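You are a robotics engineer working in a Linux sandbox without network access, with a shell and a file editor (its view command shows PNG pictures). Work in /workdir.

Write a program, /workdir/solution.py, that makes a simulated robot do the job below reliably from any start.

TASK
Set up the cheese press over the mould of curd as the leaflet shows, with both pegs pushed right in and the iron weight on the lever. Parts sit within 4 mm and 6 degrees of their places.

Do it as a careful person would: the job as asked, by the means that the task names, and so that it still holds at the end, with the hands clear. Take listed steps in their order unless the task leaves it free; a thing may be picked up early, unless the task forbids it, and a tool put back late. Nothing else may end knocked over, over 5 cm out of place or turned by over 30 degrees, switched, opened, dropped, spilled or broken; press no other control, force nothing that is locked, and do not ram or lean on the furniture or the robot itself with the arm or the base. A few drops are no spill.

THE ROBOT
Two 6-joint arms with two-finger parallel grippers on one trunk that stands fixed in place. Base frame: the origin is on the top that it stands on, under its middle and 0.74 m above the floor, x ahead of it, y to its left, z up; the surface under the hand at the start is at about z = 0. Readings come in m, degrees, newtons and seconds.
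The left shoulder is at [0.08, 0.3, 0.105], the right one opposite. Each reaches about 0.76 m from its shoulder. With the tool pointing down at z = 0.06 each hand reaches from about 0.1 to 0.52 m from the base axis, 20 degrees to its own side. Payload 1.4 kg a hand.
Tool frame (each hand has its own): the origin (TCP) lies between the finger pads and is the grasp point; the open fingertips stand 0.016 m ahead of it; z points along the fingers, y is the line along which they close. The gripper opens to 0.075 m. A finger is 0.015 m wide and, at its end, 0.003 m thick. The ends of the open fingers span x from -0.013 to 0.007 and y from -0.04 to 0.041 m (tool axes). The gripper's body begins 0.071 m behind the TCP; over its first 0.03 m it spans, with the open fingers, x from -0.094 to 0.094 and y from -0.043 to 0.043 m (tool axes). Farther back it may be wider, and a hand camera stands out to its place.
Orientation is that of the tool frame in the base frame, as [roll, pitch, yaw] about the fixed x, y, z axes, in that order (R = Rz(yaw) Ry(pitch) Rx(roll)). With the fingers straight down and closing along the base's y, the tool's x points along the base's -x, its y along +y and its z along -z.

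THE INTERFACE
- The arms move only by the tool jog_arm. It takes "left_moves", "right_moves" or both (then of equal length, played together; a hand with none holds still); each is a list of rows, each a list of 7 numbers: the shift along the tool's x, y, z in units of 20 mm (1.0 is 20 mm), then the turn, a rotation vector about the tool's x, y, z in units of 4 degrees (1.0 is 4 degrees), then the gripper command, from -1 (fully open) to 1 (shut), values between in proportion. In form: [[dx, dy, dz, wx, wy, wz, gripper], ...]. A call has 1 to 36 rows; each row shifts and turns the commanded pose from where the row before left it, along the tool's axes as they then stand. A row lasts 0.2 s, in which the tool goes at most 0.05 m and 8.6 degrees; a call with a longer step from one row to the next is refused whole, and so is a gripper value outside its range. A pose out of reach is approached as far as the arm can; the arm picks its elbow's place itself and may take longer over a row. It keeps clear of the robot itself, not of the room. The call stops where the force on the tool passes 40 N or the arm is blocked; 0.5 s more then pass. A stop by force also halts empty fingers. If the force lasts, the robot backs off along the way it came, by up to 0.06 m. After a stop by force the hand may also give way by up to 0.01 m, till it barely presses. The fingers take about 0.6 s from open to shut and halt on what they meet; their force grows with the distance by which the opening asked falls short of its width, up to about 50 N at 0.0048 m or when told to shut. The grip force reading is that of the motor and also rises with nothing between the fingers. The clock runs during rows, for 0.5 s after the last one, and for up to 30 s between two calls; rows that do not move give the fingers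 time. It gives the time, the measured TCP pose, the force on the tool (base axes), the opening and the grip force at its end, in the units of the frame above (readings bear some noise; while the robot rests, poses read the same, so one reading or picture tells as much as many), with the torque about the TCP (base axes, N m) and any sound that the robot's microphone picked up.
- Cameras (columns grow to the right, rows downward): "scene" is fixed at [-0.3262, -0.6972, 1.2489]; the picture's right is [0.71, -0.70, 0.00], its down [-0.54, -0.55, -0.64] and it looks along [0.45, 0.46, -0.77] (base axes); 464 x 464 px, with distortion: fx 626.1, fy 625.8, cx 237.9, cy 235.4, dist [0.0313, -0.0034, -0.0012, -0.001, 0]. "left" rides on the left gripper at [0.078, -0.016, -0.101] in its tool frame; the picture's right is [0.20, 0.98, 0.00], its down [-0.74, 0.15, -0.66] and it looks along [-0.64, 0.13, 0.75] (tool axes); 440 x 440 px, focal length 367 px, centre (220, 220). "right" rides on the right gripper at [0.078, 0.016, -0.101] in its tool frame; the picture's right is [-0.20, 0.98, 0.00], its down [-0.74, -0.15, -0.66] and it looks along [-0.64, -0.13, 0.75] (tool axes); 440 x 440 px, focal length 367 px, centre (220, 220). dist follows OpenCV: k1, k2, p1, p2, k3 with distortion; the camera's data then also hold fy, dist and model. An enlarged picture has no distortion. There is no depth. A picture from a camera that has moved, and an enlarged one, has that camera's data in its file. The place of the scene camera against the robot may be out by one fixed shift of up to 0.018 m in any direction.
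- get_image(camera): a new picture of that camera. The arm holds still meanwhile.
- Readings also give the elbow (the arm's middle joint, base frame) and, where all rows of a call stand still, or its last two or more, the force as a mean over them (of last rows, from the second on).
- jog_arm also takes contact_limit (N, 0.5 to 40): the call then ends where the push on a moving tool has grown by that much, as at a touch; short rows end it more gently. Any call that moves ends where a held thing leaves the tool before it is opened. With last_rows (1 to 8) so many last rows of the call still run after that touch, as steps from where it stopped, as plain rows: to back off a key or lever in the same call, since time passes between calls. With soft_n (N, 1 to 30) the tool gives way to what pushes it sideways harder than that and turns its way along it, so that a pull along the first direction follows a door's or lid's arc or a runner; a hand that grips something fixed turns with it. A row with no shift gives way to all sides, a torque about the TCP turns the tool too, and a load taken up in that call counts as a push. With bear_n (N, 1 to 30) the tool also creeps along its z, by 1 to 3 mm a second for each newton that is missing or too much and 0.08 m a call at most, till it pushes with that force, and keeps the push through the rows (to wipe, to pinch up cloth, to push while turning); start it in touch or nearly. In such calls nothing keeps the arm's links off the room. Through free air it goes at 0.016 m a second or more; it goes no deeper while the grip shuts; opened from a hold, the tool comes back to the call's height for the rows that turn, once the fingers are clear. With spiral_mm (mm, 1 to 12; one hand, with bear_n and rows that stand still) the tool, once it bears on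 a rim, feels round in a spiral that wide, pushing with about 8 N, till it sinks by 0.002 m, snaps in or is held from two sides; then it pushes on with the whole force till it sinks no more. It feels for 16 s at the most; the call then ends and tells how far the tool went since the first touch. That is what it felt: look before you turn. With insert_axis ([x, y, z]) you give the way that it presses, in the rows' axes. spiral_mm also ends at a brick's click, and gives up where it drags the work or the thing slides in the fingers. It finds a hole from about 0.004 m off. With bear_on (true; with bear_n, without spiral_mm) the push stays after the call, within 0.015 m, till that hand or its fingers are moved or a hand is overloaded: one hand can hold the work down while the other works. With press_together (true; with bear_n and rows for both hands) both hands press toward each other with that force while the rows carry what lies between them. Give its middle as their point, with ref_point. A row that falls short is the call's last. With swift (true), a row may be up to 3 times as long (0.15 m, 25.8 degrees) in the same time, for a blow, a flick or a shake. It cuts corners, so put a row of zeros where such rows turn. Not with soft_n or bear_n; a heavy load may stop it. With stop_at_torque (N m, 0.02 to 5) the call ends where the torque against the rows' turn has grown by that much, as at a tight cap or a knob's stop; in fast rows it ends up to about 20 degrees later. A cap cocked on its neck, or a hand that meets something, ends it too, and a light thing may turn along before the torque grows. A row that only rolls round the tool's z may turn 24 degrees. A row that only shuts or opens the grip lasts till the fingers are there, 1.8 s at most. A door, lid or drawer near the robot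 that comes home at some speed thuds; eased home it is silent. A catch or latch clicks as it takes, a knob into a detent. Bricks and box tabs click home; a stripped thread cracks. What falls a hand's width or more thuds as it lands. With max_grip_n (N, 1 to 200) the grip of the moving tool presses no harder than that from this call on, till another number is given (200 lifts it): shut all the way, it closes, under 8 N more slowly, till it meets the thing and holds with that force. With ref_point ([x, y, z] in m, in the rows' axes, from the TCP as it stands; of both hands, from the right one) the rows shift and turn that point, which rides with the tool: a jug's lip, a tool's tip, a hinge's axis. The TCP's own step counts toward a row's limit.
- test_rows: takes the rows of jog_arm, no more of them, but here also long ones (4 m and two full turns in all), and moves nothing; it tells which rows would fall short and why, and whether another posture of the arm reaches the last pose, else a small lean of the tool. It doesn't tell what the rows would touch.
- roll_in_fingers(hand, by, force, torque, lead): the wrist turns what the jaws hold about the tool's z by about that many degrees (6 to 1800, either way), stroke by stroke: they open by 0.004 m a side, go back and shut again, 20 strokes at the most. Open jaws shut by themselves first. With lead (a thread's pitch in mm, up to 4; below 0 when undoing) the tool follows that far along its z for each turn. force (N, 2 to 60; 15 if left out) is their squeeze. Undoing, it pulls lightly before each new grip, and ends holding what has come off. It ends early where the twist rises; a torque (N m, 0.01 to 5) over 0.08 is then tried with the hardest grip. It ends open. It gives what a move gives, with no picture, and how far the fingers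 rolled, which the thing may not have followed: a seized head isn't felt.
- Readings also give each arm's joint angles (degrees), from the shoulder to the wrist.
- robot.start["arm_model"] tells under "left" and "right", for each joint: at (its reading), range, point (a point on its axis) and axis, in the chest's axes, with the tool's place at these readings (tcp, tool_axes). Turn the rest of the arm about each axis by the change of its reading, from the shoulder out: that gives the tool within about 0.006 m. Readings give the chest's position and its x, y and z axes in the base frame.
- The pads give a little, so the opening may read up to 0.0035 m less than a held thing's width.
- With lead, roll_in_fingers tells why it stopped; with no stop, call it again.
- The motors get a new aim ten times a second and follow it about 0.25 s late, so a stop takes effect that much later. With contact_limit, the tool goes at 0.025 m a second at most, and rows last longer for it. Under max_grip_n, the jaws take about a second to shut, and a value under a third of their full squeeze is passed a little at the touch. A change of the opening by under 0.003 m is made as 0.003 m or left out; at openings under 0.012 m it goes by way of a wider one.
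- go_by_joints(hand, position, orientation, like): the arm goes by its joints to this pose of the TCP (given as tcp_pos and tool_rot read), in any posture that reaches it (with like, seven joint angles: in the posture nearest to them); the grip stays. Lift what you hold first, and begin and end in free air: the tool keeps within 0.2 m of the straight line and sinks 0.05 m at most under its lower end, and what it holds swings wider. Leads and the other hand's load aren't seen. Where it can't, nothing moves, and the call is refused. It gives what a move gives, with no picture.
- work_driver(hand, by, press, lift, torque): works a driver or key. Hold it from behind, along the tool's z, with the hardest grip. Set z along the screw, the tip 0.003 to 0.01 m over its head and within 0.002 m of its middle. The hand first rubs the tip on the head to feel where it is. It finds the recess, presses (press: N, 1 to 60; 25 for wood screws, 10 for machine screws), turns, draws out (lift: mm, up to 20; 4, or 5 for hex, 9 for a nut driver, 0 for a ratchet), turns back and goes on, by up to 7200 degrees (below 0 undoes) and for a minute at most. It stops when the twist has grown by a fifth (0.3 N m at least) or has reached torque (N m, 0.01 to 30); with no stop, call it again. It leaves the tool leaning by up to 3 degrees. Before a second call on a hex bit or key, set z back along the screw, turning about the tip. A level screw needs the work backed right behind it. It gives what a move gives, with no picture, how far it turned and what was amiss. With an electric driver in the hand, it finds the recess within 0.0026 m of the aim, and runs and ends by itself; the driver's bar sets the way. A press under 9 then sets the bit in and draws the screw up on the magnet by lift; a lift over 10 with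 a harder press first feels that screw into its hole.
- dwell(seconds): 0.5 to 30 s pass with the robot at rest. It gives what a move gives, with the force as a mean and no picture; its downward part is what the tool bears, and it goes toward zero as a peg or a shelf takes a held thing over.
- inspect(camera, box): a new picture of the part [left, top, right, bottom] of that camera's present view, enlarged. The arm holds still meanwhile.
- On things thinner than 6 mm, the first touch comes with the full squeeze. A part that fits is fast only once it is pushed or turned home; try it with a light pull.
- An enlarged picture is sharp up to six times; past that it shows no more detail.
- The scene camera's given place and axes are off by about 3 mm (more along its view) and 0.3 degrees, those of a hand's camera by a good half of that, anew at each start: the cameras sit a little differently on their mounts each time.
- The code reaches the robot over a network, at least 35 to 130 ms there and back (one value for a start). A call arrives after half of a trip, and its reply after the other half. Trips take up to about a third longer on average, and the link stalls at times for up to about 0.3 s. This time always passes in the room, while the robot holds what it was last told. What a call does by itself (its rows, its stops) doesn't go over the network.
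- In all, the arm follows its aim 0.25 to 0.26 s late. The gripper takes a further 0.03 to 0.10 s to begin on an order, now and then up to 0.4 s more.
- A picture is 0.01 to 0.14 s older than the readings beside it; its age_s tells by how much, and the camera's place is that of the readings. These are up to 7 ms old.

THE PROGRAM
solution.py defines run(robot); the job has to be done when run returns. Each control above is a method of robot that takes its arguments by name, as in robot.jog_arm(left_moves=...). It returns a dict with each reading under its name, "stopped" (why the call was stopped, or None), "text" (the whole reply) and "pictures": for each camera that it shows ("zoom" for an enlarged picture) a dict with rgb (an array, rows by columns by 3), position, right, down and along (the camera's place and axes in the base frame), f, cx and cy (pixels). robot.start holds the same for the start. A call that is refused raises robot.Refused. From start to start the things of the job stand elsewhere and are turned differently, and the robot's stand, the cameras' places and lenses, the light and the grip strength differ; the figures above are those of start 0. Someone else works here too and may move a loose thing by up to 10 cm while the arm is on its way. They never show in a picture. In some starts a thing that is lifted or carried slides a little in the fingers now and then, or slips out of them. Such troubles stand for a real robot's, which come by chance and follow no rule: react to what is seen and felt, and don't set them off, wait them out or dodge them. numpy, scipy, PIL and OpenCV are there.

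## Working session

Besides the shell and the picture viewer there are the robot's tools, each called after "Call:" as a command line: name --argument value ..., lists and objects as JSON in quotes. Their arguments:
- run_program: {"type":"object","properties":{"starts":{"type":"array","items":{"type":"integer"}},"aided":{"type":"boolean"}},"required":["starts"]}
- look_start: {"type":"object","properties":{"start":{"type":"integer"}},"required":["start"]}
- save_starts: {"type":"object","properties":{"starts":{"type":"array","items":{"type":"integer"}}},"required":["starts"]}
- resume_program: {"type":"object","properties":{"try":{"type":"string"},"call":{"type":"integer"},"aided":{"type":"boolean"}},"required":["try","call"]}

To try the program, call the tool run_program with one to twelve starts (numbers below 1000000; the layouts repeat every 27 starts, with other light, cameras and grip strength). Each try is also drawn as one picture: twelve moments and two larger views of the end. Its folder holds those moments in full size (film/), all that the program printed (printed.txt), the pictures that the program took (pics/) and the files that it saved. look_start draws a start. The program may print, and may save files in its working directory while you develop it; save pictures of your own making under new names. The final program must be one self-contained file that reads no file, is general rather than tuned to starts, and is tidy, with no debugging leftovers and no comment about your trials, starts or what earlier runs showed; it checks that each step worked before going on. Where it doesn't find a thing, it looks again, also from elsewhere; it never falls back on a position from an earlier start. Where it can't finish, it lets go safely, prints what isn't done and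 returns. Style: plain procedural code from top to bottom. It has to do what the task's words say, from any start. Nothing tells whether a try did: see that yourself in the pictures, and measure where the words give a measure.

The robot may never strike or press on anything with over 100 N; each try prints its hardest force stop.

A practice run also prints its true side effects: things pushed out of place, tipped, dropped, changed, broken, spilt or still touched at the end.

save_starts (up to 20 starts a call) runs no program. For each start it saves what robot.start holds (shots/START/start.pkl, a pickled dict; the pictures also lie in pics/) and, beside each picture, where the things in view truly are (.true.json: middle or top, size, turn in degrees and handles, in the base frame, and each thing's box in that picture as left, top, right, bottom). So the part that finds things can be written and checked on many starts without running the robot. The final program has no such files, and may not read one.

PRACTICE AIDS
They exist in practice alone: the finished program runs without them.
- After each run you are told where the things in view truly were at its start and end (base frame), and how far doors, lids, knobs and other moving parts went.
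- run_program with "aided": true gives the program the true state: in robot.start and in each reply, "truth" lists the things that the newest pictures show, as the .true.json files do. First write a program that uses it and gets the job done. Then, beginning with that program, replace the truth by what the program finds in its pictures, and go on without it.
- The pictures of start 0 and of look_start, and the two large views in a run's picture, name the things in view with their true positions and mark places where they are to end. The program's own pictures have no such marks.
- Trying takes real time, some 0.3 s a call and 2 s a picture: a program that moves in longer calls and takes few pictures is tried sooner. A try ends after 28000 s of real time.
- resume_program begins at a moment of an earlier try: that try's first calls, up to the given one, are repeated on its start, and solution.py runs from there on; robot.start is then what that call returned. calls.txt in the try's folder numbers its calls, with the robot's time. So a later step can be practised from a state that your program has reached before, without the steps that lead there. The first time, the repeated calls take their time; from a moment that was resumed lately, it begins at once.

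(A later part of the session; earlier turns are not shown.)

```bash
cd /workdir; cat src/p5_belief.py src/p6_motion.py
```

```text
# ---------------------------------------------------------------- what is known, and how well
#
# One Kalman filter holds the errors of both arms and the poses of the cameras and things.
# Each pose hangs on a parent: the room, an arm, a hand or another thing.

def doubt(shifts, turns):
    """The covariance of a pose from its spreads in mm and degrees."""
    return np.diag(np.r_[np.ones(3) * shifts * MM, np.ones(3) * turns * DEG] ** 2)


ARM_DOUBT = np.diag(np.r_[np.repeat([2.0, 0.5, 0.2], 6) ** 2 * DEG ** 2,
                          np.diag(doubt(4, 0.35)), np.diag(doubt(1.5, 0.1))])
PLAY = doubt(0.8, 0.15)
PARK = np.array([-20, -35, 95, 45, 90, 0]) * DEG
CAMERAS = {"scene": "scene", "left": "left camera", "right": "right camera"}


def camera_pose(picture):
    turn = np.stack([picture[key] for key in ("right", "down", "along")], 1)
    return pose(Rotation.from_matrix(turn).as_matrix(), picture["position"])


def read_pose(reply, hand):
    turn = Rotation.from_euler("xyz", reply[hand + "_tool_rot"], degrees=True)
    return pose(turn.as_matrix(), reply[hand + "_tcp_pos"])


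def read_joints(reply, hand):
    rounded = np.delete(reply[hand + "_joint angles"], 2) * DEG
    exact = joints_for(hand, read_pose(reply, hand))
    return exact if abs(exact - rounded).max() < DEG else rounded


def new_world(robot):
    start = robot.start
    sizes = {hand + " arm": len(ARM_DOUBT) for hand in HANDS}
    sizes.update({name: 6 for name in (*HANDS, *CAMERAS.values(), *SHAPES)})
    ends = np.cumsum(list(sizes.values()))
    w = {"robot": robot, "rng": np.random.default_rng(0), "frames": {}, "resting": {},
         "block": {name: slice(end - n, end) for (name, n), end in zip(sizes.items(), ends)},
         "cov": np.zeros((ends[-1], ends[-1])), "lens": start["pictures"], "done": []}
    for key, value in (("errors", np.zeros(len(ARM_DOUBT))), ("load", (0.0, np.zeros(3))),
                       ("held", None), ("grasp", None), ("opening", OPEN), ("width", OPEN), ("bias", np.zeros(6))):
        w[key] = dict.fromkeys(HANDS, value)
    w["q"] = {hand: read_joints(start, hand) for hand in HANDS}
    w["aim"] = dict(w["q"])
    set_frame(w, "scene", "room", camera_pose(start["pictures"]["scene"]), doubt(9, 0.3))
    for hand in HANDS:
        block = w["block"][hand + " arm"]
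        w["cov"][block, block] = ARM_DOUBT
        set_frame(w, hand, hand + " arm", np.eye(4), PLAY)
        mount = inverse(read_pose(start, hand)) @ camera_pose(start["pictures"][hand])
        set_frame(w, CAMERAS[hand], hand, mount, doubt(1.6, 0.2))
    return w


def set_frame(w, name, parent, T, spread, slope=None):
    """Hangs a pose on a parent; slope tells how it depends on what was known before."""
    block, cov = w["block"][name], w["cov"]
    slope = np.zeros((6, len(cov))) if slope is None else slope
    cross = slope @ cov
    cross[:, block] = cross @ slope.T + spread
    cov[block], cov[:, block] = cross, cross.T
    w["frames"][name] = (parent, T)


def loosen(w, name, spread):
    block = w["block"][name]
    w["cov"][block, block] += spread


def load_torques(w, hand, frames):
    newtons, point = w["load"][hand]
    return torques(hand, frames, point, -newtons * UP)


def bending(w, hand, q):
    """What the errors of the joints' readings grow with: nothing, the angle, the burden."""
    frames = links(hand, q)
    burden = torques(hand, frames, (-0.04, 0, -0.13), -12 * UP) + load_torques(w, hand, frames)
    return np.stack([np.ones_like(burden), q - PARK, burden], -2)


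def arm_pose(w, hand, q):
    """Where the tool truly is when the joints read q, and the frames of the links."""
    errors, foot = w["errors"][hand], shift(*shoulder(hand))
    frames = links(hand, q + (bending(w, hand, q) * errors[:18].reshape(3, 6)).sum(-2))
    stand = foot @ from_twist(errors[18:24]) @ inverse(foot)
    return stand @ frames[-1] @ from_twist(errors[24:]), frames


def true_pose(w, hand, q):
    return arm_pose(w, hand, q)[0] @ w["frames"][hand][1]


def reading_for(w, hand, T, rounds=2):
    """What the joints have to read for the tool to be truly at T."""
    q = joints_for(hand, T)
    for _ in range(rounds):
        q = joints_for(hand, T @ inverse(true_pose(w, hand, q)) @ tool_pose(hand, q))
    return q


def locate(w, name):
    """A pose in the room, and how it changes with the filter's state."""
    if name in w["frames"]:
        parent, T = w["frames"][name]
        P, slope = locate(w, parent)
        slope = adjoint(inverse(T)) @ slope
        slope[:, w["block"][name]] += np.eye(6)
        return P @ T, slope
    slope = np.zeros((6, len(w["cov"])))
    if name == "room":
        return np.eye(4), slope
    hand = name.split()[0]
    T, frames = arm_pose(w, hand, w["q"][hand])
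    ways, pivots = joint_lines(hand, frames)
    joints = np.c_[np.cross(ways, T[:3, 3] - pivots) @ T[:3, :3], ways @ T[:3, :3]].T
    slope[:, w["block"][name]] = np.hstack(
        [joints * row for row in bending(w, hand, w["q"][hand])]
        + [adjoint(inverse(T) @ shift(*shoulder(hand))), np.eye(6)])
    return T, slope


def where(w, name):
    return locate(w, name)[0]


def relative(w, parent, name):
    """A pose in another's frame, its slope and its covariance."""
    (A, a), (B, b) = locate(w, parent), locate(w, name)
    T = inverse(A) @ B
    slope = b - adjoint(inverse(T)) @ a
    return T, slope, slope @ w["cov"] @ slope.T


def rehang(w, name, parent, spread, turned=np.eye(4)):
    """Gives a thing a new parent, and new axes if it is turned into itself."""
    T, slope, _ = relative(w, parent, name)
    set_frame(w, name, parent, T @ turned, spread, adjoint(inverse(turned)) @ slope)


def correct(w, slope, values, noise):
    """Takes in a measurement."""
    cross = w["cov"] @ slope.T
    gain = np.linalg.solve(slope @ cross + noise, cross.T).T
    w["cov"] -= gain @ cross.T
    w["cov"] = (w["cov"] + w["cov"].T) / 2
    change = gain @ values
    for hand in HANDS:
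        w["errors"][hand] = w["errors"][hand] + change[w["block"][hand + " arm"]]
    for name, (parent, T) in w["frames"].items():
        w["frames"][name] = (parent, T @ from_twist(change[w["block"][name]]))


def take_in(w, reply):
    """Notes the readings of a reply; an arm's play changes as it moves."""
    w["reply"] = reply
    dev_reply(w, reply)  # DEV
    for hand in HANDS:
        q = read_joints(reply, hand)
        keep = np.exp(-np.linalg.norm((q - w["q"][hand]) * LEVERS) / 0.08)
        parent, T = w["frames"][hand]
        slope = np.zeros((6, len(w["cov"])))
        slope[:, w["block"][hand]] = keep * np.eye(6)
        set_frame(w, hand, parent, from_twist(keep * to_twist(T)), (1 - keep ** 2) * PLAY, slope)
        w["q"][hand], w["width"][hand] = q, reply[hand + "_grip_width"]
    return reply


def things(w, *but):
    return [(name, where(w, name)) for name in SHAPES if name in w["frames"] and name not in but]


# ---------------------------------------------------------------- looking

def scenery(w, viewer, *but):
    """All that can hide something from a camera, in the room's frame."""
    items = [("trunk", TRUNK, np.eye(4)), ("table", TABLE, np.eye(4))]
    for hand in HANDS:
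        solids = HAND_SOLIDS + finger_solids(w["width"][hand])
        if hand != viewer:
            frames = arm_pose(w, hand, w["q"][hand])[1]
            items += [(hand, LINK_SOLIDS[k], frames[k]) for k in LINK_SOLIDS]
            solids = solids + STALK
        items.append((hand, solids, where(w, hand)))
    return items + [(name, SHAPES[name], T) for name, T in things(w, *but)]


def seen_from(T, items):
    return [(name, solids, inverse(T) @ at) for name, solids, at in items]


def lens_view(w, camera):
    lens = w["lens"][camera]
    return {"f": lens["f"], "centre": np.array([lens["cx"], lens["cy"]]), "size": len(lens["rgb"])}


def window(w, camera, name, points):
    """The square of a camera's view that holds these points of a thing, or None."""
    view = lens_view(w, camera)
    size = view["size"]
    T, _, spread = relative(w, CAMERAS[camera], name)
    X = apply(T, points)
    X = X[X[:, 2] > 0.04]
    if not len(X):
        return None
    uv = pixels(view, X)
    motion = pixel_motion(view, T, X.mean(0, keepdims=True))[0]
    blur = np.sqrt(np.linalg.eigvalsh(motion.T @ spread @ motion)[-1])
    low, high = np.maximum(uv.min(0) - 3 * blur, 0), np.minimum(uv.max(0) + 3 * blur, size)
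    if (high - low).min() < 6:
        return None
    side = int(np.clip(max(1.15 * (high - low).max(), 16 * blur), size / 6 + 1, size))
    left, top = np.clip((low + high - side) / 2, 0, size - side).astype(int).tolist()
    return [left, top, left + side, top + side]


def marks_due(w, camera, square, name):
    """The edges of a thing that a picture of this square would show."""
    view, T = lens_view(w, camera), where(w, CAMERAS[camera])
    zoom = view["size"] / (square[2] - square[0])
    view.update(f=view["f"] * zoom, centre=(view["centre"] - square[:2]) * zoom)
    return edge_marks(view, name, inverse(T) @ where(w, name), seen_from(T, scenery(w, camera, name)), 40)


def snap(w, camera, square=None):
    size = len(w["lens"][camera]["rgb"])
    reply = w["robot"].inspect(camera=camera, box=square or [0, 0, size, size])
    dev_reply(w, reply)  # DEV
    return dict(make_view(reply["pictures"]["zoom"]), camera=camera)


def fit_in(w, view, name, extra):
    camera = CAMERAS[view["camera"]]
    T, _, spread = relative(w, camera, name)
    others = seen_from(where(w, camera), scenery(w, view["camera"], name))
    return fit_part(view, name, T, 1.5 * (spread + extra) + doubt(0.3, 0.1), others, w["rng"])


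def believe(w, view, name, fit):
    """Takes in a fit, with room for the flaws of the shape and the lens."""
    T, slope, _ = relative(w, CAMERAS[view["camera"]], name)
    sight = fit["middle"] - inverse(T)[:3, 3]
    flaws = doubt(0.15, 0.06)
    flaws[:3, :3] += np.outer(sight, sight) * 0.002 ** 2
    about = adjoint(shift(*fit["middle"]))
    basis, rows = np.linalg.qr(np.c_[fit["rows"], fit["swell"]])
    rows, swell = rows[:, :6], rows[:, 6]
    noise = np.eye(7) + np.outer(swell, swell) + rows @ about @ flaws @ about.T @ rows.T
    correct(w, rows @ slope, basis.T @ fit["values"], noise)


def wobble(w, name, size):
    """The spread of a thing that may have slid by about size mm, in the fingers or as it stands."""
    parent, T = w["frames"][name]
    if parent in HANDS:
        about, spread = adjoint(inverse(T)), doubt((1, 0.15, 1), (0.3, 1.2, 0.3))
    elif parent == "room" or name in UPRIGHT:
        about, spread = adjoint(pose(where(w, name)[:3, :3].T)), doubt((1, 1, 0.1), (0.05, 0.05, 0.5))
    else:
        about, spread = np.eye(6), doubt(0.7, 0.5)
    return size ** 2 * about @ spread @ about.T


def measure(w, view, name, slides=()):
    """True if the picture shows the thing where it should be, or slid by one of the given
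    distances; False if it doesn't; None if too little of the thing could show."""
    best, good = None, GOOD_FIT.get(name, 0.36)
    for size in (0, *slides):
        extra = wobble(w, name, size)
        fit = fit_in(w, view, name, extra)
        if fit and fit["length"] > 60:
            worth = fit["quality"] - 0.1 * (size > 0) - 0.1 * max(fit["surprise"] - 3.5, 0)
            if best is None or worth > best["worth"]:
                best = dict(fit, worth=worth, extra=extra)
                best["slid"] = size  # DEV
        if best is None or best["worth"] > good + 0.2:
            break
    dev_fit(w, view, name, best)  # DEV
    if best is None or best["worth"] < good:
        return best and False
    loosen(w, name, best["extra"])
    believe(w, view, name, best)
    return True


GOOD_FIT = {}


def look(w, camera, names, points=None, slides=(3,)):
    """Pictures the last named thing, or some points of it, and measures all that are named."""
    square = window(w, camera, names[-1], CORNERS[names[-1]] if points is None else points)
    if square is None or all(marks_due(w, camera, square, name)["length"].sum() < 80 for name in names):
        return None
    view = snap(w, camera, square)
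    return [measure(w, view, name, slides) for name in names][-1]


def look_round(w, camera):
    """Measures all that a camera's whole view shows, the big things first."""
    view = snap(w, camera)
    for name in sorted(SHAPES, key=lambda name: -np.ptp(CORNERS[name], axis=0).sum()):
        if name in w["frames"] and name != "leaflet":
            measure(w, view, name)
# ---------------------------------------------------------------- moving
#
# The joints are springs with friction: the aim sent to them differs from the posture
# wanted by the sag under the load and by the friction's band.

def aim_for(w, hand, q):
    return q - load_torques(w, hand, links(hand, q)) / STIFFNESS + w["bias"][hand]


def rows_for(w, hand, aims, split=True):
    """The rows of jog_arm that lead through these aims."""
    grip = 1.0 if w["held"][hand] else float(1 - 2 * w["opening"][hand] / OPEN)
    rows, last = [], w["aim"][hand]
    for aim in np.clip(aims, LOW - DEG, HIGH + DEG):
        far, turn = gap(tool_pose(hand, last), tool_pose(hand, aim))
        count = int(max(far / 0.042, turn / (7.5 * DEG)) * split) + 1
        T = tool_pose(hand, np.linspace(last, aim, count + 1))
        for step in inverse(T[:-1]) @ T[1:]:
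            rows.append((to_twist(step) / np.repeat([0.02, 4 * DEG], 3)).tolist() + [grip])
        last = aim
    return rows, last


def send(w, hand, aims):
    """Plays the aims, one a row; False if the robot stopped on the way."""
    rows, last = rows_for(w, hand, aims)
    for k in range(0, len(rows), 36):
        reply = take_in(w, w["robot"].jog_arm(**{hand + "_moves": rows[k:k + 36]}))
        if reply["stopped"]:
            note(w, "STOPPED", reply["stopped"])  # DEV
            lose_aim(w, hand)
            return False
    w["aim"][hand] = last
    return True


def lose_aim(w, hand):
    """After a stop the robot aims at where it is."""
    w["bias"][hand] = np.zeros(6)
    w["aim"][hand] = aim_for(w, hand, w["q"][hand])


def eased(length, speed):
    t = np.linspace(0, 1, int(length / speed / 0.2) + 3)[1:]
    return t * t * (3 - 2 * t)


def travel(w, hand, goal):
    """Takes the arm through free air to a posture; False if there is no way."""
    name = w["held"][hand]
    upright = w["frames"][name][1][:3, 2] if name in UPRIGHT else None
    if np.isnan(goal).any() or room(space_for(w, hand), goal[None])[0] < 0:
        note(w, "GOAL not free", hand, goal / DEG)  # DEV
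        return False
    for wanted in (0.035, 0.022, 0.022, 0.012):
        path = find_path(space_for(w, hand), w["q"][hand], goal, wanted, upright)
        note(w, "path", hand, wanted, path and len(path))  # DEV
        if path is None:
            continue
        speed = (0.14 if w["held"][hand] else 0.22) * (1 if wanted > 0.03 else 0.6)
        q = np.vstack([a + eased(np.linalg.norm((b - a) * LEVERS), speed)[:, None] * (b - a)
                       for a, b in zip(path, path[1:])])
        aims = aim_for(w, hand, q)
        trial = rows_for(w, hand, aims[::-(len(aims) // 36 + 1)][::-1], split=False)[0]
        if would_fall_short(w, hand, trial):
            continue
        if not send(w, hand, aims + FRICTION * np.tanh((goal - path[-2]) / DEG)):
            return False
        miss = goal - w["q"][hand]
        note(w, "arrived", hand, miss / DEG)  # DEV
        if np.linalg.norm(miss * LEVERS) < 0.03:
            w["bias"][hand] = w["bias"][hand] + 0.5 * miss
            return True
        lose_aim(w, hand)
    return False


def would_fall_short(w, hand, rows):
    try:
        reply = w["robot"].test_rows(**{hand + "_moves": rows})
    except w["robot"].Refused:
        return False
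    if hand + " hand would fall short" in reply:  # DEV
        note(w, "SHORT", reply["text"])  # DEV
    return hand + " hand would fall short" in reply


def glide(w, hand, T, speed=0.04):
    """Moves the tool straight to T; the friction is met as each joint sets off."""
    start = where(w, hand)
    far, turn = gap(start, T)
    shares = eased(max(far, 0.2 * turn), speed)
    q = reading_for(w, hand, np.array([between(start, T, s) for s in shares]))
    if np.isnan(q).any() or abs(np.diff(q, axis=0, prepend=w["q"][hand][None])).max() > 0.3:
        note(w, "GLIDE out of reach")  # DEV
        return False
    lag = w["aim"][hand] - aim_for(w, hand, w["q"][hand])
    low, high = np.minimum(lag, -FRICTION), np.maximum(lag, FRICTION)
    aims = []
    for posture, step in zip(q, np.diff(q, axis=0, prepend=w["q"][hand][None])):
        lag = np.clip(lag + 3 * step, low, high)
        aims.append(aim_for(w, hand, posture) + lag)
    return send(w, hand, aims)


def nudge(w, hand, T, enough=0.0008, tries=3):
    """Adds what is missing to the aim till the tool is at T."""
    for _ in range(tries):
        far, turn = gap(where(w, hand), T)
        miss = reading_for(w, hand, T) - w["q"][hand]
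        if max(far, 0.12 * turn) < enough or not abs(miss).max() < 0.2:
            break
        send(w, hand, [w["aim"][hand] + miss])


def relax(w, hand):
    """Takes all push off the arm where it stands."""
    send(w, hand, np.linspace(w["aim"][hand], aim_for(w, hand, w["q"][hand]), 4)[1:])


def work_fingers(w, hand, rows=4):
    return send(w, hand, [w["aim"][hand]] * rows)


def park(w, hand):
    return abs(w["q"][hand] - PARK).max() < 0.05 or travel(w, hand, PARK)


def around(point, reach):
    return point + reach * np.vstack([np.eye(3), -np.eye(3)])


def doubt_after(w, hand, q, names, points, spread):
    """How unsure the offset between the named things would be after a look from this posture."""
    w = dict(w, q={**w["q"], hand: q})
    square, T = window(w, hand, names[-1], points), where(w, CAMERAS[hand])
    if square is None:
        return spread
    noise = np.zeros((3, 3))
    for name in names:
        marks = marks_due(w, hand, square, name)
        across = marks["normal"] @ T[:3, :2].T * (np.sqrt(marks["length"]) / marks["X"][:, 2])[:, None]
        noise += np.linalg.inv(across.T @ across * 2000 + np.eye(3) * 1e4) + np.eye(3) * 0.0002 ** 2
    return spread - spread @ np.linalg.solve(spread + noise, spread)


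def watch(w, hand, names, points, spread, keep_off=np.zeros((0, 4))):
    """Takes an empty hand's camera to where it best tells these points of the last named thing."""
    rng, space = w["rng"], space_for(w, hand)
    space["robot"] = np.vstack([space["robot"], keep_off])
    ahead = (0.18 + rng.exponential(0.08, (12000, 1))) * rng.normal((0, -0.2, 1), (0.13, 0.07, 0), (12000, 3))
    T = tool_pose(hand, rng.uniform(LOW, HIGH, (len(ahead), 6)))
    T[:, :3, 3] = (apply(where(w, names[-1]), points.mean(0))
                   - np.einsum("nij,nj->ni", T[:, :3, :3], apply(w["frames"][CAMERAS[hand]][1], ahead)))
    q = joints_for(hand, T)
    q = q[(joint_room(q) > 8 * DEG) & (T[:, 2, 3] > 0.05)][:700]
    q = q[room(space, q) > 0.035][:40] if len(q) else q
    costs = [np.sqrt(np.trace(doubt_after(w, hand, posture, names, points, spread)))
             * (1 + 0.2 * np.linalg.norm((posture - w["q"][hand]) * LEVERS)) for posture in q]
    note(w, "watch", hand, names, len(q), np.sqrt(np.trace(spread)) / MM, np.sort(costs)[:3] / MM)  # DEV
    return any(travel(w, hand, reading_for(w, hand, tool_pose(hand, q[k]))) for k in np.argsort(costs)[:3])
```

```bash
cd /workdir; cat src/p7_grasps.py; cat src/pz_dev.py
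```

```text
# ---------------------------------------------------------------- choosing grasps

NEWTONS = {"dish": 1.0, "mould": 2.5, "follower": 0.5, "drilled post": 1.2, "plain post": 1.2,
           "long peg": 0.3, "rail": 0.8, "ram": 0.2, "lever": 0.7, "short peg": 0.2, "weight": 4.5}
BACKS = np.array([(np.sin(a), 0, -np.cos(a)) for a in np.array([0, 35, -35, 70, -70]) * DEG]) * 0.07


def symmetries(name):
    count = 24 if name in ROUND else {"ram": 4, "lever": 1}.get(name, 2)
    turns = spin(2, np.arange(count) * 2 * np.pi / count)
    if name in ("rail", "ram"):
        return np.vstack([turns, turns @ shift(z=2 * MIDDLE[name][2]) @ spin(0, np.pi)])
    return turns


def pinch_places(name):
    """Rows of (point, closing axis, width, how far ahead of the TCP, merit), in mm."""
    if name in ("dish", "mould"):
        return [((0, 50.2, 12), 1, 4, 9, 1)] if name == "dish" else [((0, 39.6, 62), 1, 5, 7, 1)]
    if name == "follower":
        return [((0, 0, 27), 1, 29.4, 7, 1)]
    if name == "weight":
        return [((0, 0, 17), 1, 50, 3, 1), ((0, 0, 22), 1, 50, 3, 0.9)]
    if name == "ram":
        return [((0, 0, 70), 1, 18, 3, 1), ((0, 0, 43), 1, 18, 7, 0.8)]
    if "peg" in name:
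        shaft = [((0, 0, z), 1, 8, 8, 0.4) for z in ((25, 55) if name == "long peg" else (22,))]
        return [((0, 0, -13), 1, 17.8, ahead, merit) for ahead, merit in ((3, 1), (8, 0.8))] + shaft
    if "post" in name:
        body = [(z, (29.3, 35.5), merit) for z, merit in ((60, 0.7), (95, 1), (130, 1))]
        neck = [(z, (23.7, 29.8), merit) for z, merit in ((172, 0.9), (195, 0.8))]
        return [((0, 0, z), axis, widths[axis], 4, merit)
                for z, widths, merit in body + neck for axis in (0, 1)]
    if name == "rail":
        return ([((x, 0, 8), 1, 48, 11, merit) for x, merit in ((0, 1), (25, 0.9), (50, 0.7), (88, 0.4))]
                + [((x, y, 7.9), 2, 15.7, 0, merit) for x, y, merit in ((36, 0, 0.9), (36, 12, 0.8))])
    return [((x, 0, 22.2), axis, (0, 12, 21.7)[axis], 6, 1 - abs(x - 15) / 200)
            for x in (-95, -60, -25, 0, 25, 55, 85) for axis in (1, 2)]


def grasp_table(name):
    """The tool poses in the thing's frame that pinch it and touch it nowhere else."""
    rows = []
    for point, axis, width, ahead, merit in pinch_places(name):
        closing, across = np.eye(3)[axis], np.eye(3)[(axis + 1) % 3]
        for angle, sign in itertools.product(np.arange(36) * 10 * DEG, (1, -1)):
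            if sign < 0 and name not in ("dish", "mould", "lever", "rail"):
                continue
            G = axes(spin(axis, angle)[:3, :3] @ across, sign * closing, np.array(point) * MM)
            rows.append((G @ shift(3 * MM, 0, -ahead * MM), width * MM, merit))
    G, width, merit = (np.array(column) for column in zip(*rows))
    opening = np.minimum(width + (0.036 if "post" in name else 0.024), OPEN)
    boxes = obstacles([(name, np.eye(4))])

    def clearance(T, gaps):
        return room_to_things(placed(T, np.array([hand_balls("left", g) for g in gaps])), boxes, NIMBLE)

    good = clearance(G, opening) > 0.006
    if name not in ("dish", "mould"):
        good &= clearance(G, width + 0.008) > 0
    backs = np.array([np.min([clearance(G @ shift(*share * back), opening)
                              for share in (0.2, 0.4, 0.6, 0.8, 1)], 0) > 0.006 for back in BACKS]).T
    good &= backs.any(1)
    return {"G": G[good], "width": width[good], "opening": opening[good], "merit": merit[good],
            "backs": backs[good]}


GRASPS = {name: grasp_table(name) for name in NEWTONS}


def reach_score(w, hand, tools):
    """1 where the joints are well within their range, 0 or less where they are not."""
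    q = reading_for(w, hand, tools, 1)
    stretch = np.nan_to_num(q[..., 2] - LOW[2] - 8 * DEG) / 2
    return np.minimum((np.minimum(joint_room(q), stretch) - DEG) / (10 * DEG), 1)


def rate(w, hand, name, tools, rows, lift):
    """Scores grasps that have to move by lift, and finds each one's way to come and go."""
    table = GRASPS[name]
    space = dict(space_for(w, hand, name, alone=True), nimble=NIMBLE)
    balls = np.array([hand_balls(hand, opening) for opening in table["opening"]])[rows]

    def lowest(score, stations):
        for T in stations:
            score = np.minimum(score, reach_score(w, hand, T))
        for T in stations:
            live = np.flatnonzero(score > 0)
            if len(live):
                free = room(dict(space, balls=balls[live]), reading_for(w, hand, T[live], 1))
                score[live] = np.minimum(score[live], (free - 0.003) / 0.015)
        return score

    score = lowest(np.ones(len(tools)), [moved(tools, share * lift) for share in (0, 0.5, 1)])
    live = score > 0
    ways = np.full((len(BACKS), len(tools)), -1.0)
    for k, back in enumerate(BACKS):
        wanted = live & table["backs"][rows, k] & (ways.max(0) < score - 0.15)
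        if wanted.any():
            ways[k] = lowest(np.where(wanted, score, -1), [tools @ shift(*back / 2), tools @ shift(*back)])
            ways[k] *= 1 - 0.08 * k
    return ways.max(0), ways.argmax(0)


def ratings(w, hand, name, T, lift, held=None):
    """For each grasp, or the one held: the best score, its symmetry and its way back."""
    S = symmetries(name)
    G, rows = (GRASPS[name]["G"], np.arange(len(GRASPS[name]["G"]))) if held is None else held
    tools = (T @ S[:, None] @ G).reshape(-1, 4, 4)
    score, back = (a.reshape(len(S), -1) for a in rate(w, hand, name, tools, np.tile(rows, len(S)), lift))
    comfort = -abs(np.nan_to_num(joints_for(hand, tools), nan=9) - PARK)[:, 4:].sum(1).reshape(len(S), -1)
    best = (score + 0.05 * comfort).argmax(0)
    each = np.arange(len(rows))
    return {"score": score[best, each], "turn": S[best], "back": back[best, each], "G": G, "row": rows}


def strain(name, T, G):
    """The twist of a thing's weight about the line of the pads, as a share of what they bear."""
    tools = T @ G
    lever = (T[..., :3, :] @ np.r_[MIDDLE[name], 1]) - tools[..., :3, 3]
    return NEWTONS[name] * abs((np.cross(lever, UP) * tools[..., :3, 1]).sum(-1)) / 0.15


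def stations_for(w, name, in_air):
    """Poses at which a thing can change hands or grasps."""
    rng = w["rng"]
    if in_air:
        T = np.tile(np.eye(4), (900, 1, 1))
        T[:, :3, :3] = Rotation.random(len(T), random_state=rng).as_matrix()
        T = moved(T @ shift(*-MIDDLE[name]), rng.uniform((0.22, -0.22, 0.14), (0.55, 0.22, 0.4), (len(T), 3)))
    else:
        rest = w["resting"].get(name, np.eye(4))
        T = spin(2, rng.uniform(0, 2 * np.pi, 900)) @ moved(rest, -apply(rest, MIDDLE[name]) * [1, 1, 0])
        T = moved(T, rng.uniform((0.1, -0.45, 0), (0.58, 0.45, 0), (len(T), 3)))
    balls = placed(T, part_balls(name))
    free = np.minimum(room_to_things(balls, obstacles(things(w, name))),
                      room_between(balls, np.vstack([TRUNK_BALLS, *map(stand_balls, HANDS)])))
    if in_air:
        free = np.minimum(free, (balls[..., 2] - balls[..., 3]).min(1)) - 0.025
    T = T[free > 0.025]
    if name == "weight":
        steps = [where(w, below) @ shift(*at) for below, at in
                 (("base", (0.11, 0, 0.046)), ("peg block", (0, 0, 0.0443))) if below in w["frames"]]
        T = np.vstack([T] + [step @ symmetries(name) for step in steps])
    return T


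def shortlist(rating, merit, count, rng):
    value = rating["score"] * merit[rating["row"]]
    order = np.argsort(-value * rng.uniform(0.4, 1, len(value)))[:count]
    return order[value[order] > 0], value[order][value[order] > 0]


def best_station(w, name, giver, first, taker, last, in_air):
    """The best pose and pair of grasps for passing a thing on, or None."""
    table, rng, S = GRASPS[name], w["rng"], symmetries(name)
    one, value_one = shortlist(first, table["merit"], 12, rng)
    two, value_two = shortlist(last, table["merit"], 24, rng)
    stations = stations_for(w, name, in_air)
    if not len(one) or not len(two) or not len(stations):
        return None
    i, j = np.divmod(rng.permutation(len(two) * len(S))[:110], len(S))
    G1, G2 = first["G"][one], S[j] @ last["G"][two[i]]
    rows1, rows2 = first["row"][one], last["row"][two[i]]
    values = [np.minimum(reach_score(w, hand, stations[:, None] @ G), 1) * value
              * np.clip(1.2 - strain(name, stations[:, None], G), 0, 1)
              for hand, G, value in ((giver, G1, value_one), (taker, G2, value_two[i]))]
    total = np.minimum(values[0][:, :, None], values[1][:, None])
    if in_air:
        a, b = (placed(G, np.array([hand_balls(hand, o) for o in table["opening"][rows]]))
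                for hand, G, rows in ((giver, G1, rows1), (taker, G2, rows2)))
        total = total * np.clip(room_between(a[:, None], b) / 0.02 - 0.2, 0, 1)
    total = (total * rng.uniform(0.8, 1, total.shape)).reshape(len(stations), -1)
    k = np.argsort(-total.max(1))[:60]
    a, b = np.divmod(total[k].argmax(1), len(G2))
    value, T, lift = total[k].max(1), stations[k], UP * (0 if in_air else 0.03)
    tools = T @ G1[a], T @ G2[b]
    (score1, back1), (score2, back2) = (rate(w, hand, name, tool, rows, lift) for hand, tool, rows
                                        in zip((giver, taker), tools, (rows1[a], rows2[b])))
    value = np.minimum.reduce([value, score1, score2])
    for n in np.flatnonzero((value > 0) & in_air):
        bodies = []
        for hand, tool, back, row in ((giver, tools[0][n], back1[n], rows1[a[n]]),
                                      (taker, tools[1][n], back2[n], rows2[b[n]])):
            way = np.array([tool @ shift(*share * BACKS[back]) for share in (0, 0.3, 0.6, 1)])
            arm = arm_balls(links(hand, reading_for(w, hand, way, 1)))
            bodies.append(np.concatenate([arm, placed(way, hand_balls(hand, table["opening"][row]))], 1))
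        free = np.minimum(room_between(bodies[0][0], bodies[1]), room_between(bodies[0], bodies[1][0]))
        value[n] = min(value[n], free.min() / 0.02 - 0.2)
    n = np.nan_to_num(value, nan=-1).argmax()
    if not value[n] > 0:
        return None
    return {"value": value[n], "first": one[a[n]], "station": T[n], "tool": tools[0][n],
            "in air": in_air, "back": back1[n],
            "next": {"hand": taker, "G": G2[b[n]], "row": rows2[b[n]], "back": back2[n]}}


def plan_route(w, name, start_lift, seat, seat_lift, hands=HANDS):
    """How a thing gets to its seat: in one grasp, or by way of a station. None if it can't."""
    holder = w["frames"][name][0]
    merit = GRASPS[name]["merit"]
    if holder in HANDS:
        held = inverse(w["frames"][name][1])[None], np.array([w["grasp"][holder]["row"]])
        firsts = {holder: {"score": np.ones(1), "G": held[0], "row": held[1]}}
        lasts = {holder: ratings(w, holder, name, seat, seat_lift, held)} if holder in hands else {}
    else:
        firsts = {hand: ratings(w, hand, name, where(w, name), start_lift)
                  for hand in HANDS if not w["held"][hand]}
        lasts = {hand: ratings(w, hand, name, seat, seat_lift) for hand in firsts if hand in hands}
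    routes = []
    for hand, last in lasts.items():
        scores = np.maximum([firsts[hand]["score"], last["score"]], 0)
        value = (0.8 * scores.min(0) + 0.2 * scores.prod(0)) * merit[last["row"]]
        k = (value * w["rng"].uniform(0.97, 1, len(value))).argmax()
        routes.append({"value": value[k] * (4 if holder in HANDS else 2), "hand": hand, "first": k,
                       "station": None, "turn": last["turn"][k], "back": last["back"][k]})
    if max([route["value"] for route in routes], default=0) < 0.6:
        takers = [hand for hand in hands if w["held"][hand] in (None, name)]
        if holder in HANDS:
            lasts = {hand: ratings(w, hand, name, seat, seat_lift) for hand in takers}
        for giver, taker, in_air in itertools.product(firsts, takers, (False, True)):
            if (giver != taker and name not in UPRIGHT) if in_air else name in w["resting"]:
                route = best_station(w, name, giver, firsts[giver], taker, lasts[taker], in_air)
                routes += [dict(route, hand=giver)] if route else []
    route = max(routes, key=lambda route: route["value"], default=None)
    if route is None or route["value"] <= 0:
        return None
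    if holder not in HANDS:
        first, k = firsts[route["hand"]], route["first"]
        route["pick"] = {"hand": route["hand"], "G": first["turn"][k] @ first["G"][k],
                         "row": first["row"][k], "back": first["back"][k]}
    return route
#DEV{
import sys, time, pickle, os
sys.path.insert(0, "/workdir/dev")
np.set_printoptions(precision=1, suppress=True, linewidth=170)


def note(w, *words):
    if "log" in w:
        print("%6.1f %5.0f" % (w.get("reply", {}).get("clock", 0), time.process_time()),
              *[round(x, 2) if isinstance(x, float) else x for x in words], file=w["log"], flush=True)


def dev_reply(w, reply):
    if "log" in w:
        for t in reply.get("truth") or []:
            w["truth"][t["name"]] = t


def dev_fit(w, view, name, fit):
    if "log" not in w or fit is None:
        return
    bad = fit["worth"] < GOOD_FIT.get(name, 0.36)
    note(w, "   fit%s" % (" BAD" if bad else ""), w["calls"], view["camera"], name, "q%.2f s%.1f n%d" % (fit["quality"], fit["surprise"], fit["length"]), "slid %d" % fit["slid"] if fit["slid"] else "")
    pickle.dump({"call": w["calls"], "name": name, "camera": view["camera"], "f": view["f"], "centre": view["centre"], "pose": fit["pose"],
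                 "quality": fit["quality"], "spread": relative(w, CAMERAS[view["camera"]], name)[2],
                 "w": {k: w[k] for k in ("frames", "q", "width", "errors", "load", "held")}}, w["fits"])
    w["fits"].flush()
    view.setdefault("raw", np.clip(view["rgb"], 0, 255).astype(np.uint8)[..., ::-1])
    img = view.setdefault("drawn", view["raw"].copy())
    uv = pixels(view, apply(fit["pose"] @ inverse(fit["about"]), fit["marks"]["X"]))
    for (u, v), m in zip(uv, fit["match"]):
        if 0 <= u < view["size"] - 1 and 0 <= v < view["size"] - 1:
            img[int(round(v)), int(round(u))] = (0, 255, 0) if m > 0.4 else (255, 0, 255)
    os.makedirs("fits", exist_ok=True)
    cv2.imwrite("fits/%04d.png" % w["calls"], img)


def true_world(w):
    import truth
    P = truth.true_poses(list(w["truth"].values()), fixtures=False)
    return P


def dev_truth(w):
    if not w["truth"]:
        return
    P = true_world(w)
    B, b = inverse(P["base"]), inverse(where(w, "base"))
    note(w, "TRUTH base", P["base"][:3, 3] / MM, w["truth"]["cheese press base"]["yaw"], "believed", where(w, "base")[:3, 3] / MM)
    import truth
    for t in w["truth"].values():
        n = truth.NAMES.get(t["name"])
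        if n in SEATS and w["frames"][n][0] != "room":
            note(w, "TRUTH", n, apply(B, t["centre"]) / MM, t["yaw"], t["tilt"], t["foot_top_z"], "believed", apply(b @ where(w, n), MIDDLE[n]) / MM)


def seek(w, name):
    note(w, "SEEK", name)
    snap(w, "scene")
    set_frame(w, name, "room", true_world(w)[name], doubt((3, 3, 1), (0.3, 0.3, 2)))
    return True


class Counting:
    def __init__(self, w):
        self.w, self.robot = w, w["robot"]

    def __getattr__(self, key):
        if key not in ("start", "Refused"):
            self.w["calls"] += 1
        return getattr(self.robot, key)


def dev_begin(w):
    import truth
    w["robot"], w["fits"] = Counting(w), open("fits.pkl", "wb")
    w["log"], w["truth"], w["calls"] = open("log.txt", "w"), {}, 0
    for t in w["robot"].start.get("truth") or []:
        w["truth"][t["name"]] = t
    P = truth.true_poses(list(w["truth"].values()))
    c = P["peg block"][:3, 3] - [-.111, .12, 0]
    P.setdefault("ram", shift(c[0], c[1], .004))
    P.setdefault("long peg", P["peg block"] @ shift(-.03, -.0448, .03) @ spin(0, -np.pi / 2))
    P.setdefault("short peg", P["peg block"] @ shift(.03, -.0448, .03) @ spin(0, -np.pi / 2))
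    for n, T in P.items():
        about = adjoint(pose(T[:3, :3].T))
        set_frame(w, n, "room", T, about @ doubt((3, 3, 0.7), (0.2, 0.2, 2)) @ about.T)
        if n in UPRIGHT + ("rail",):
            w["resting"][n] = T


def dev_end(w):
    snap(w, "scene")
    dev_truth(w)
#DEV}
```

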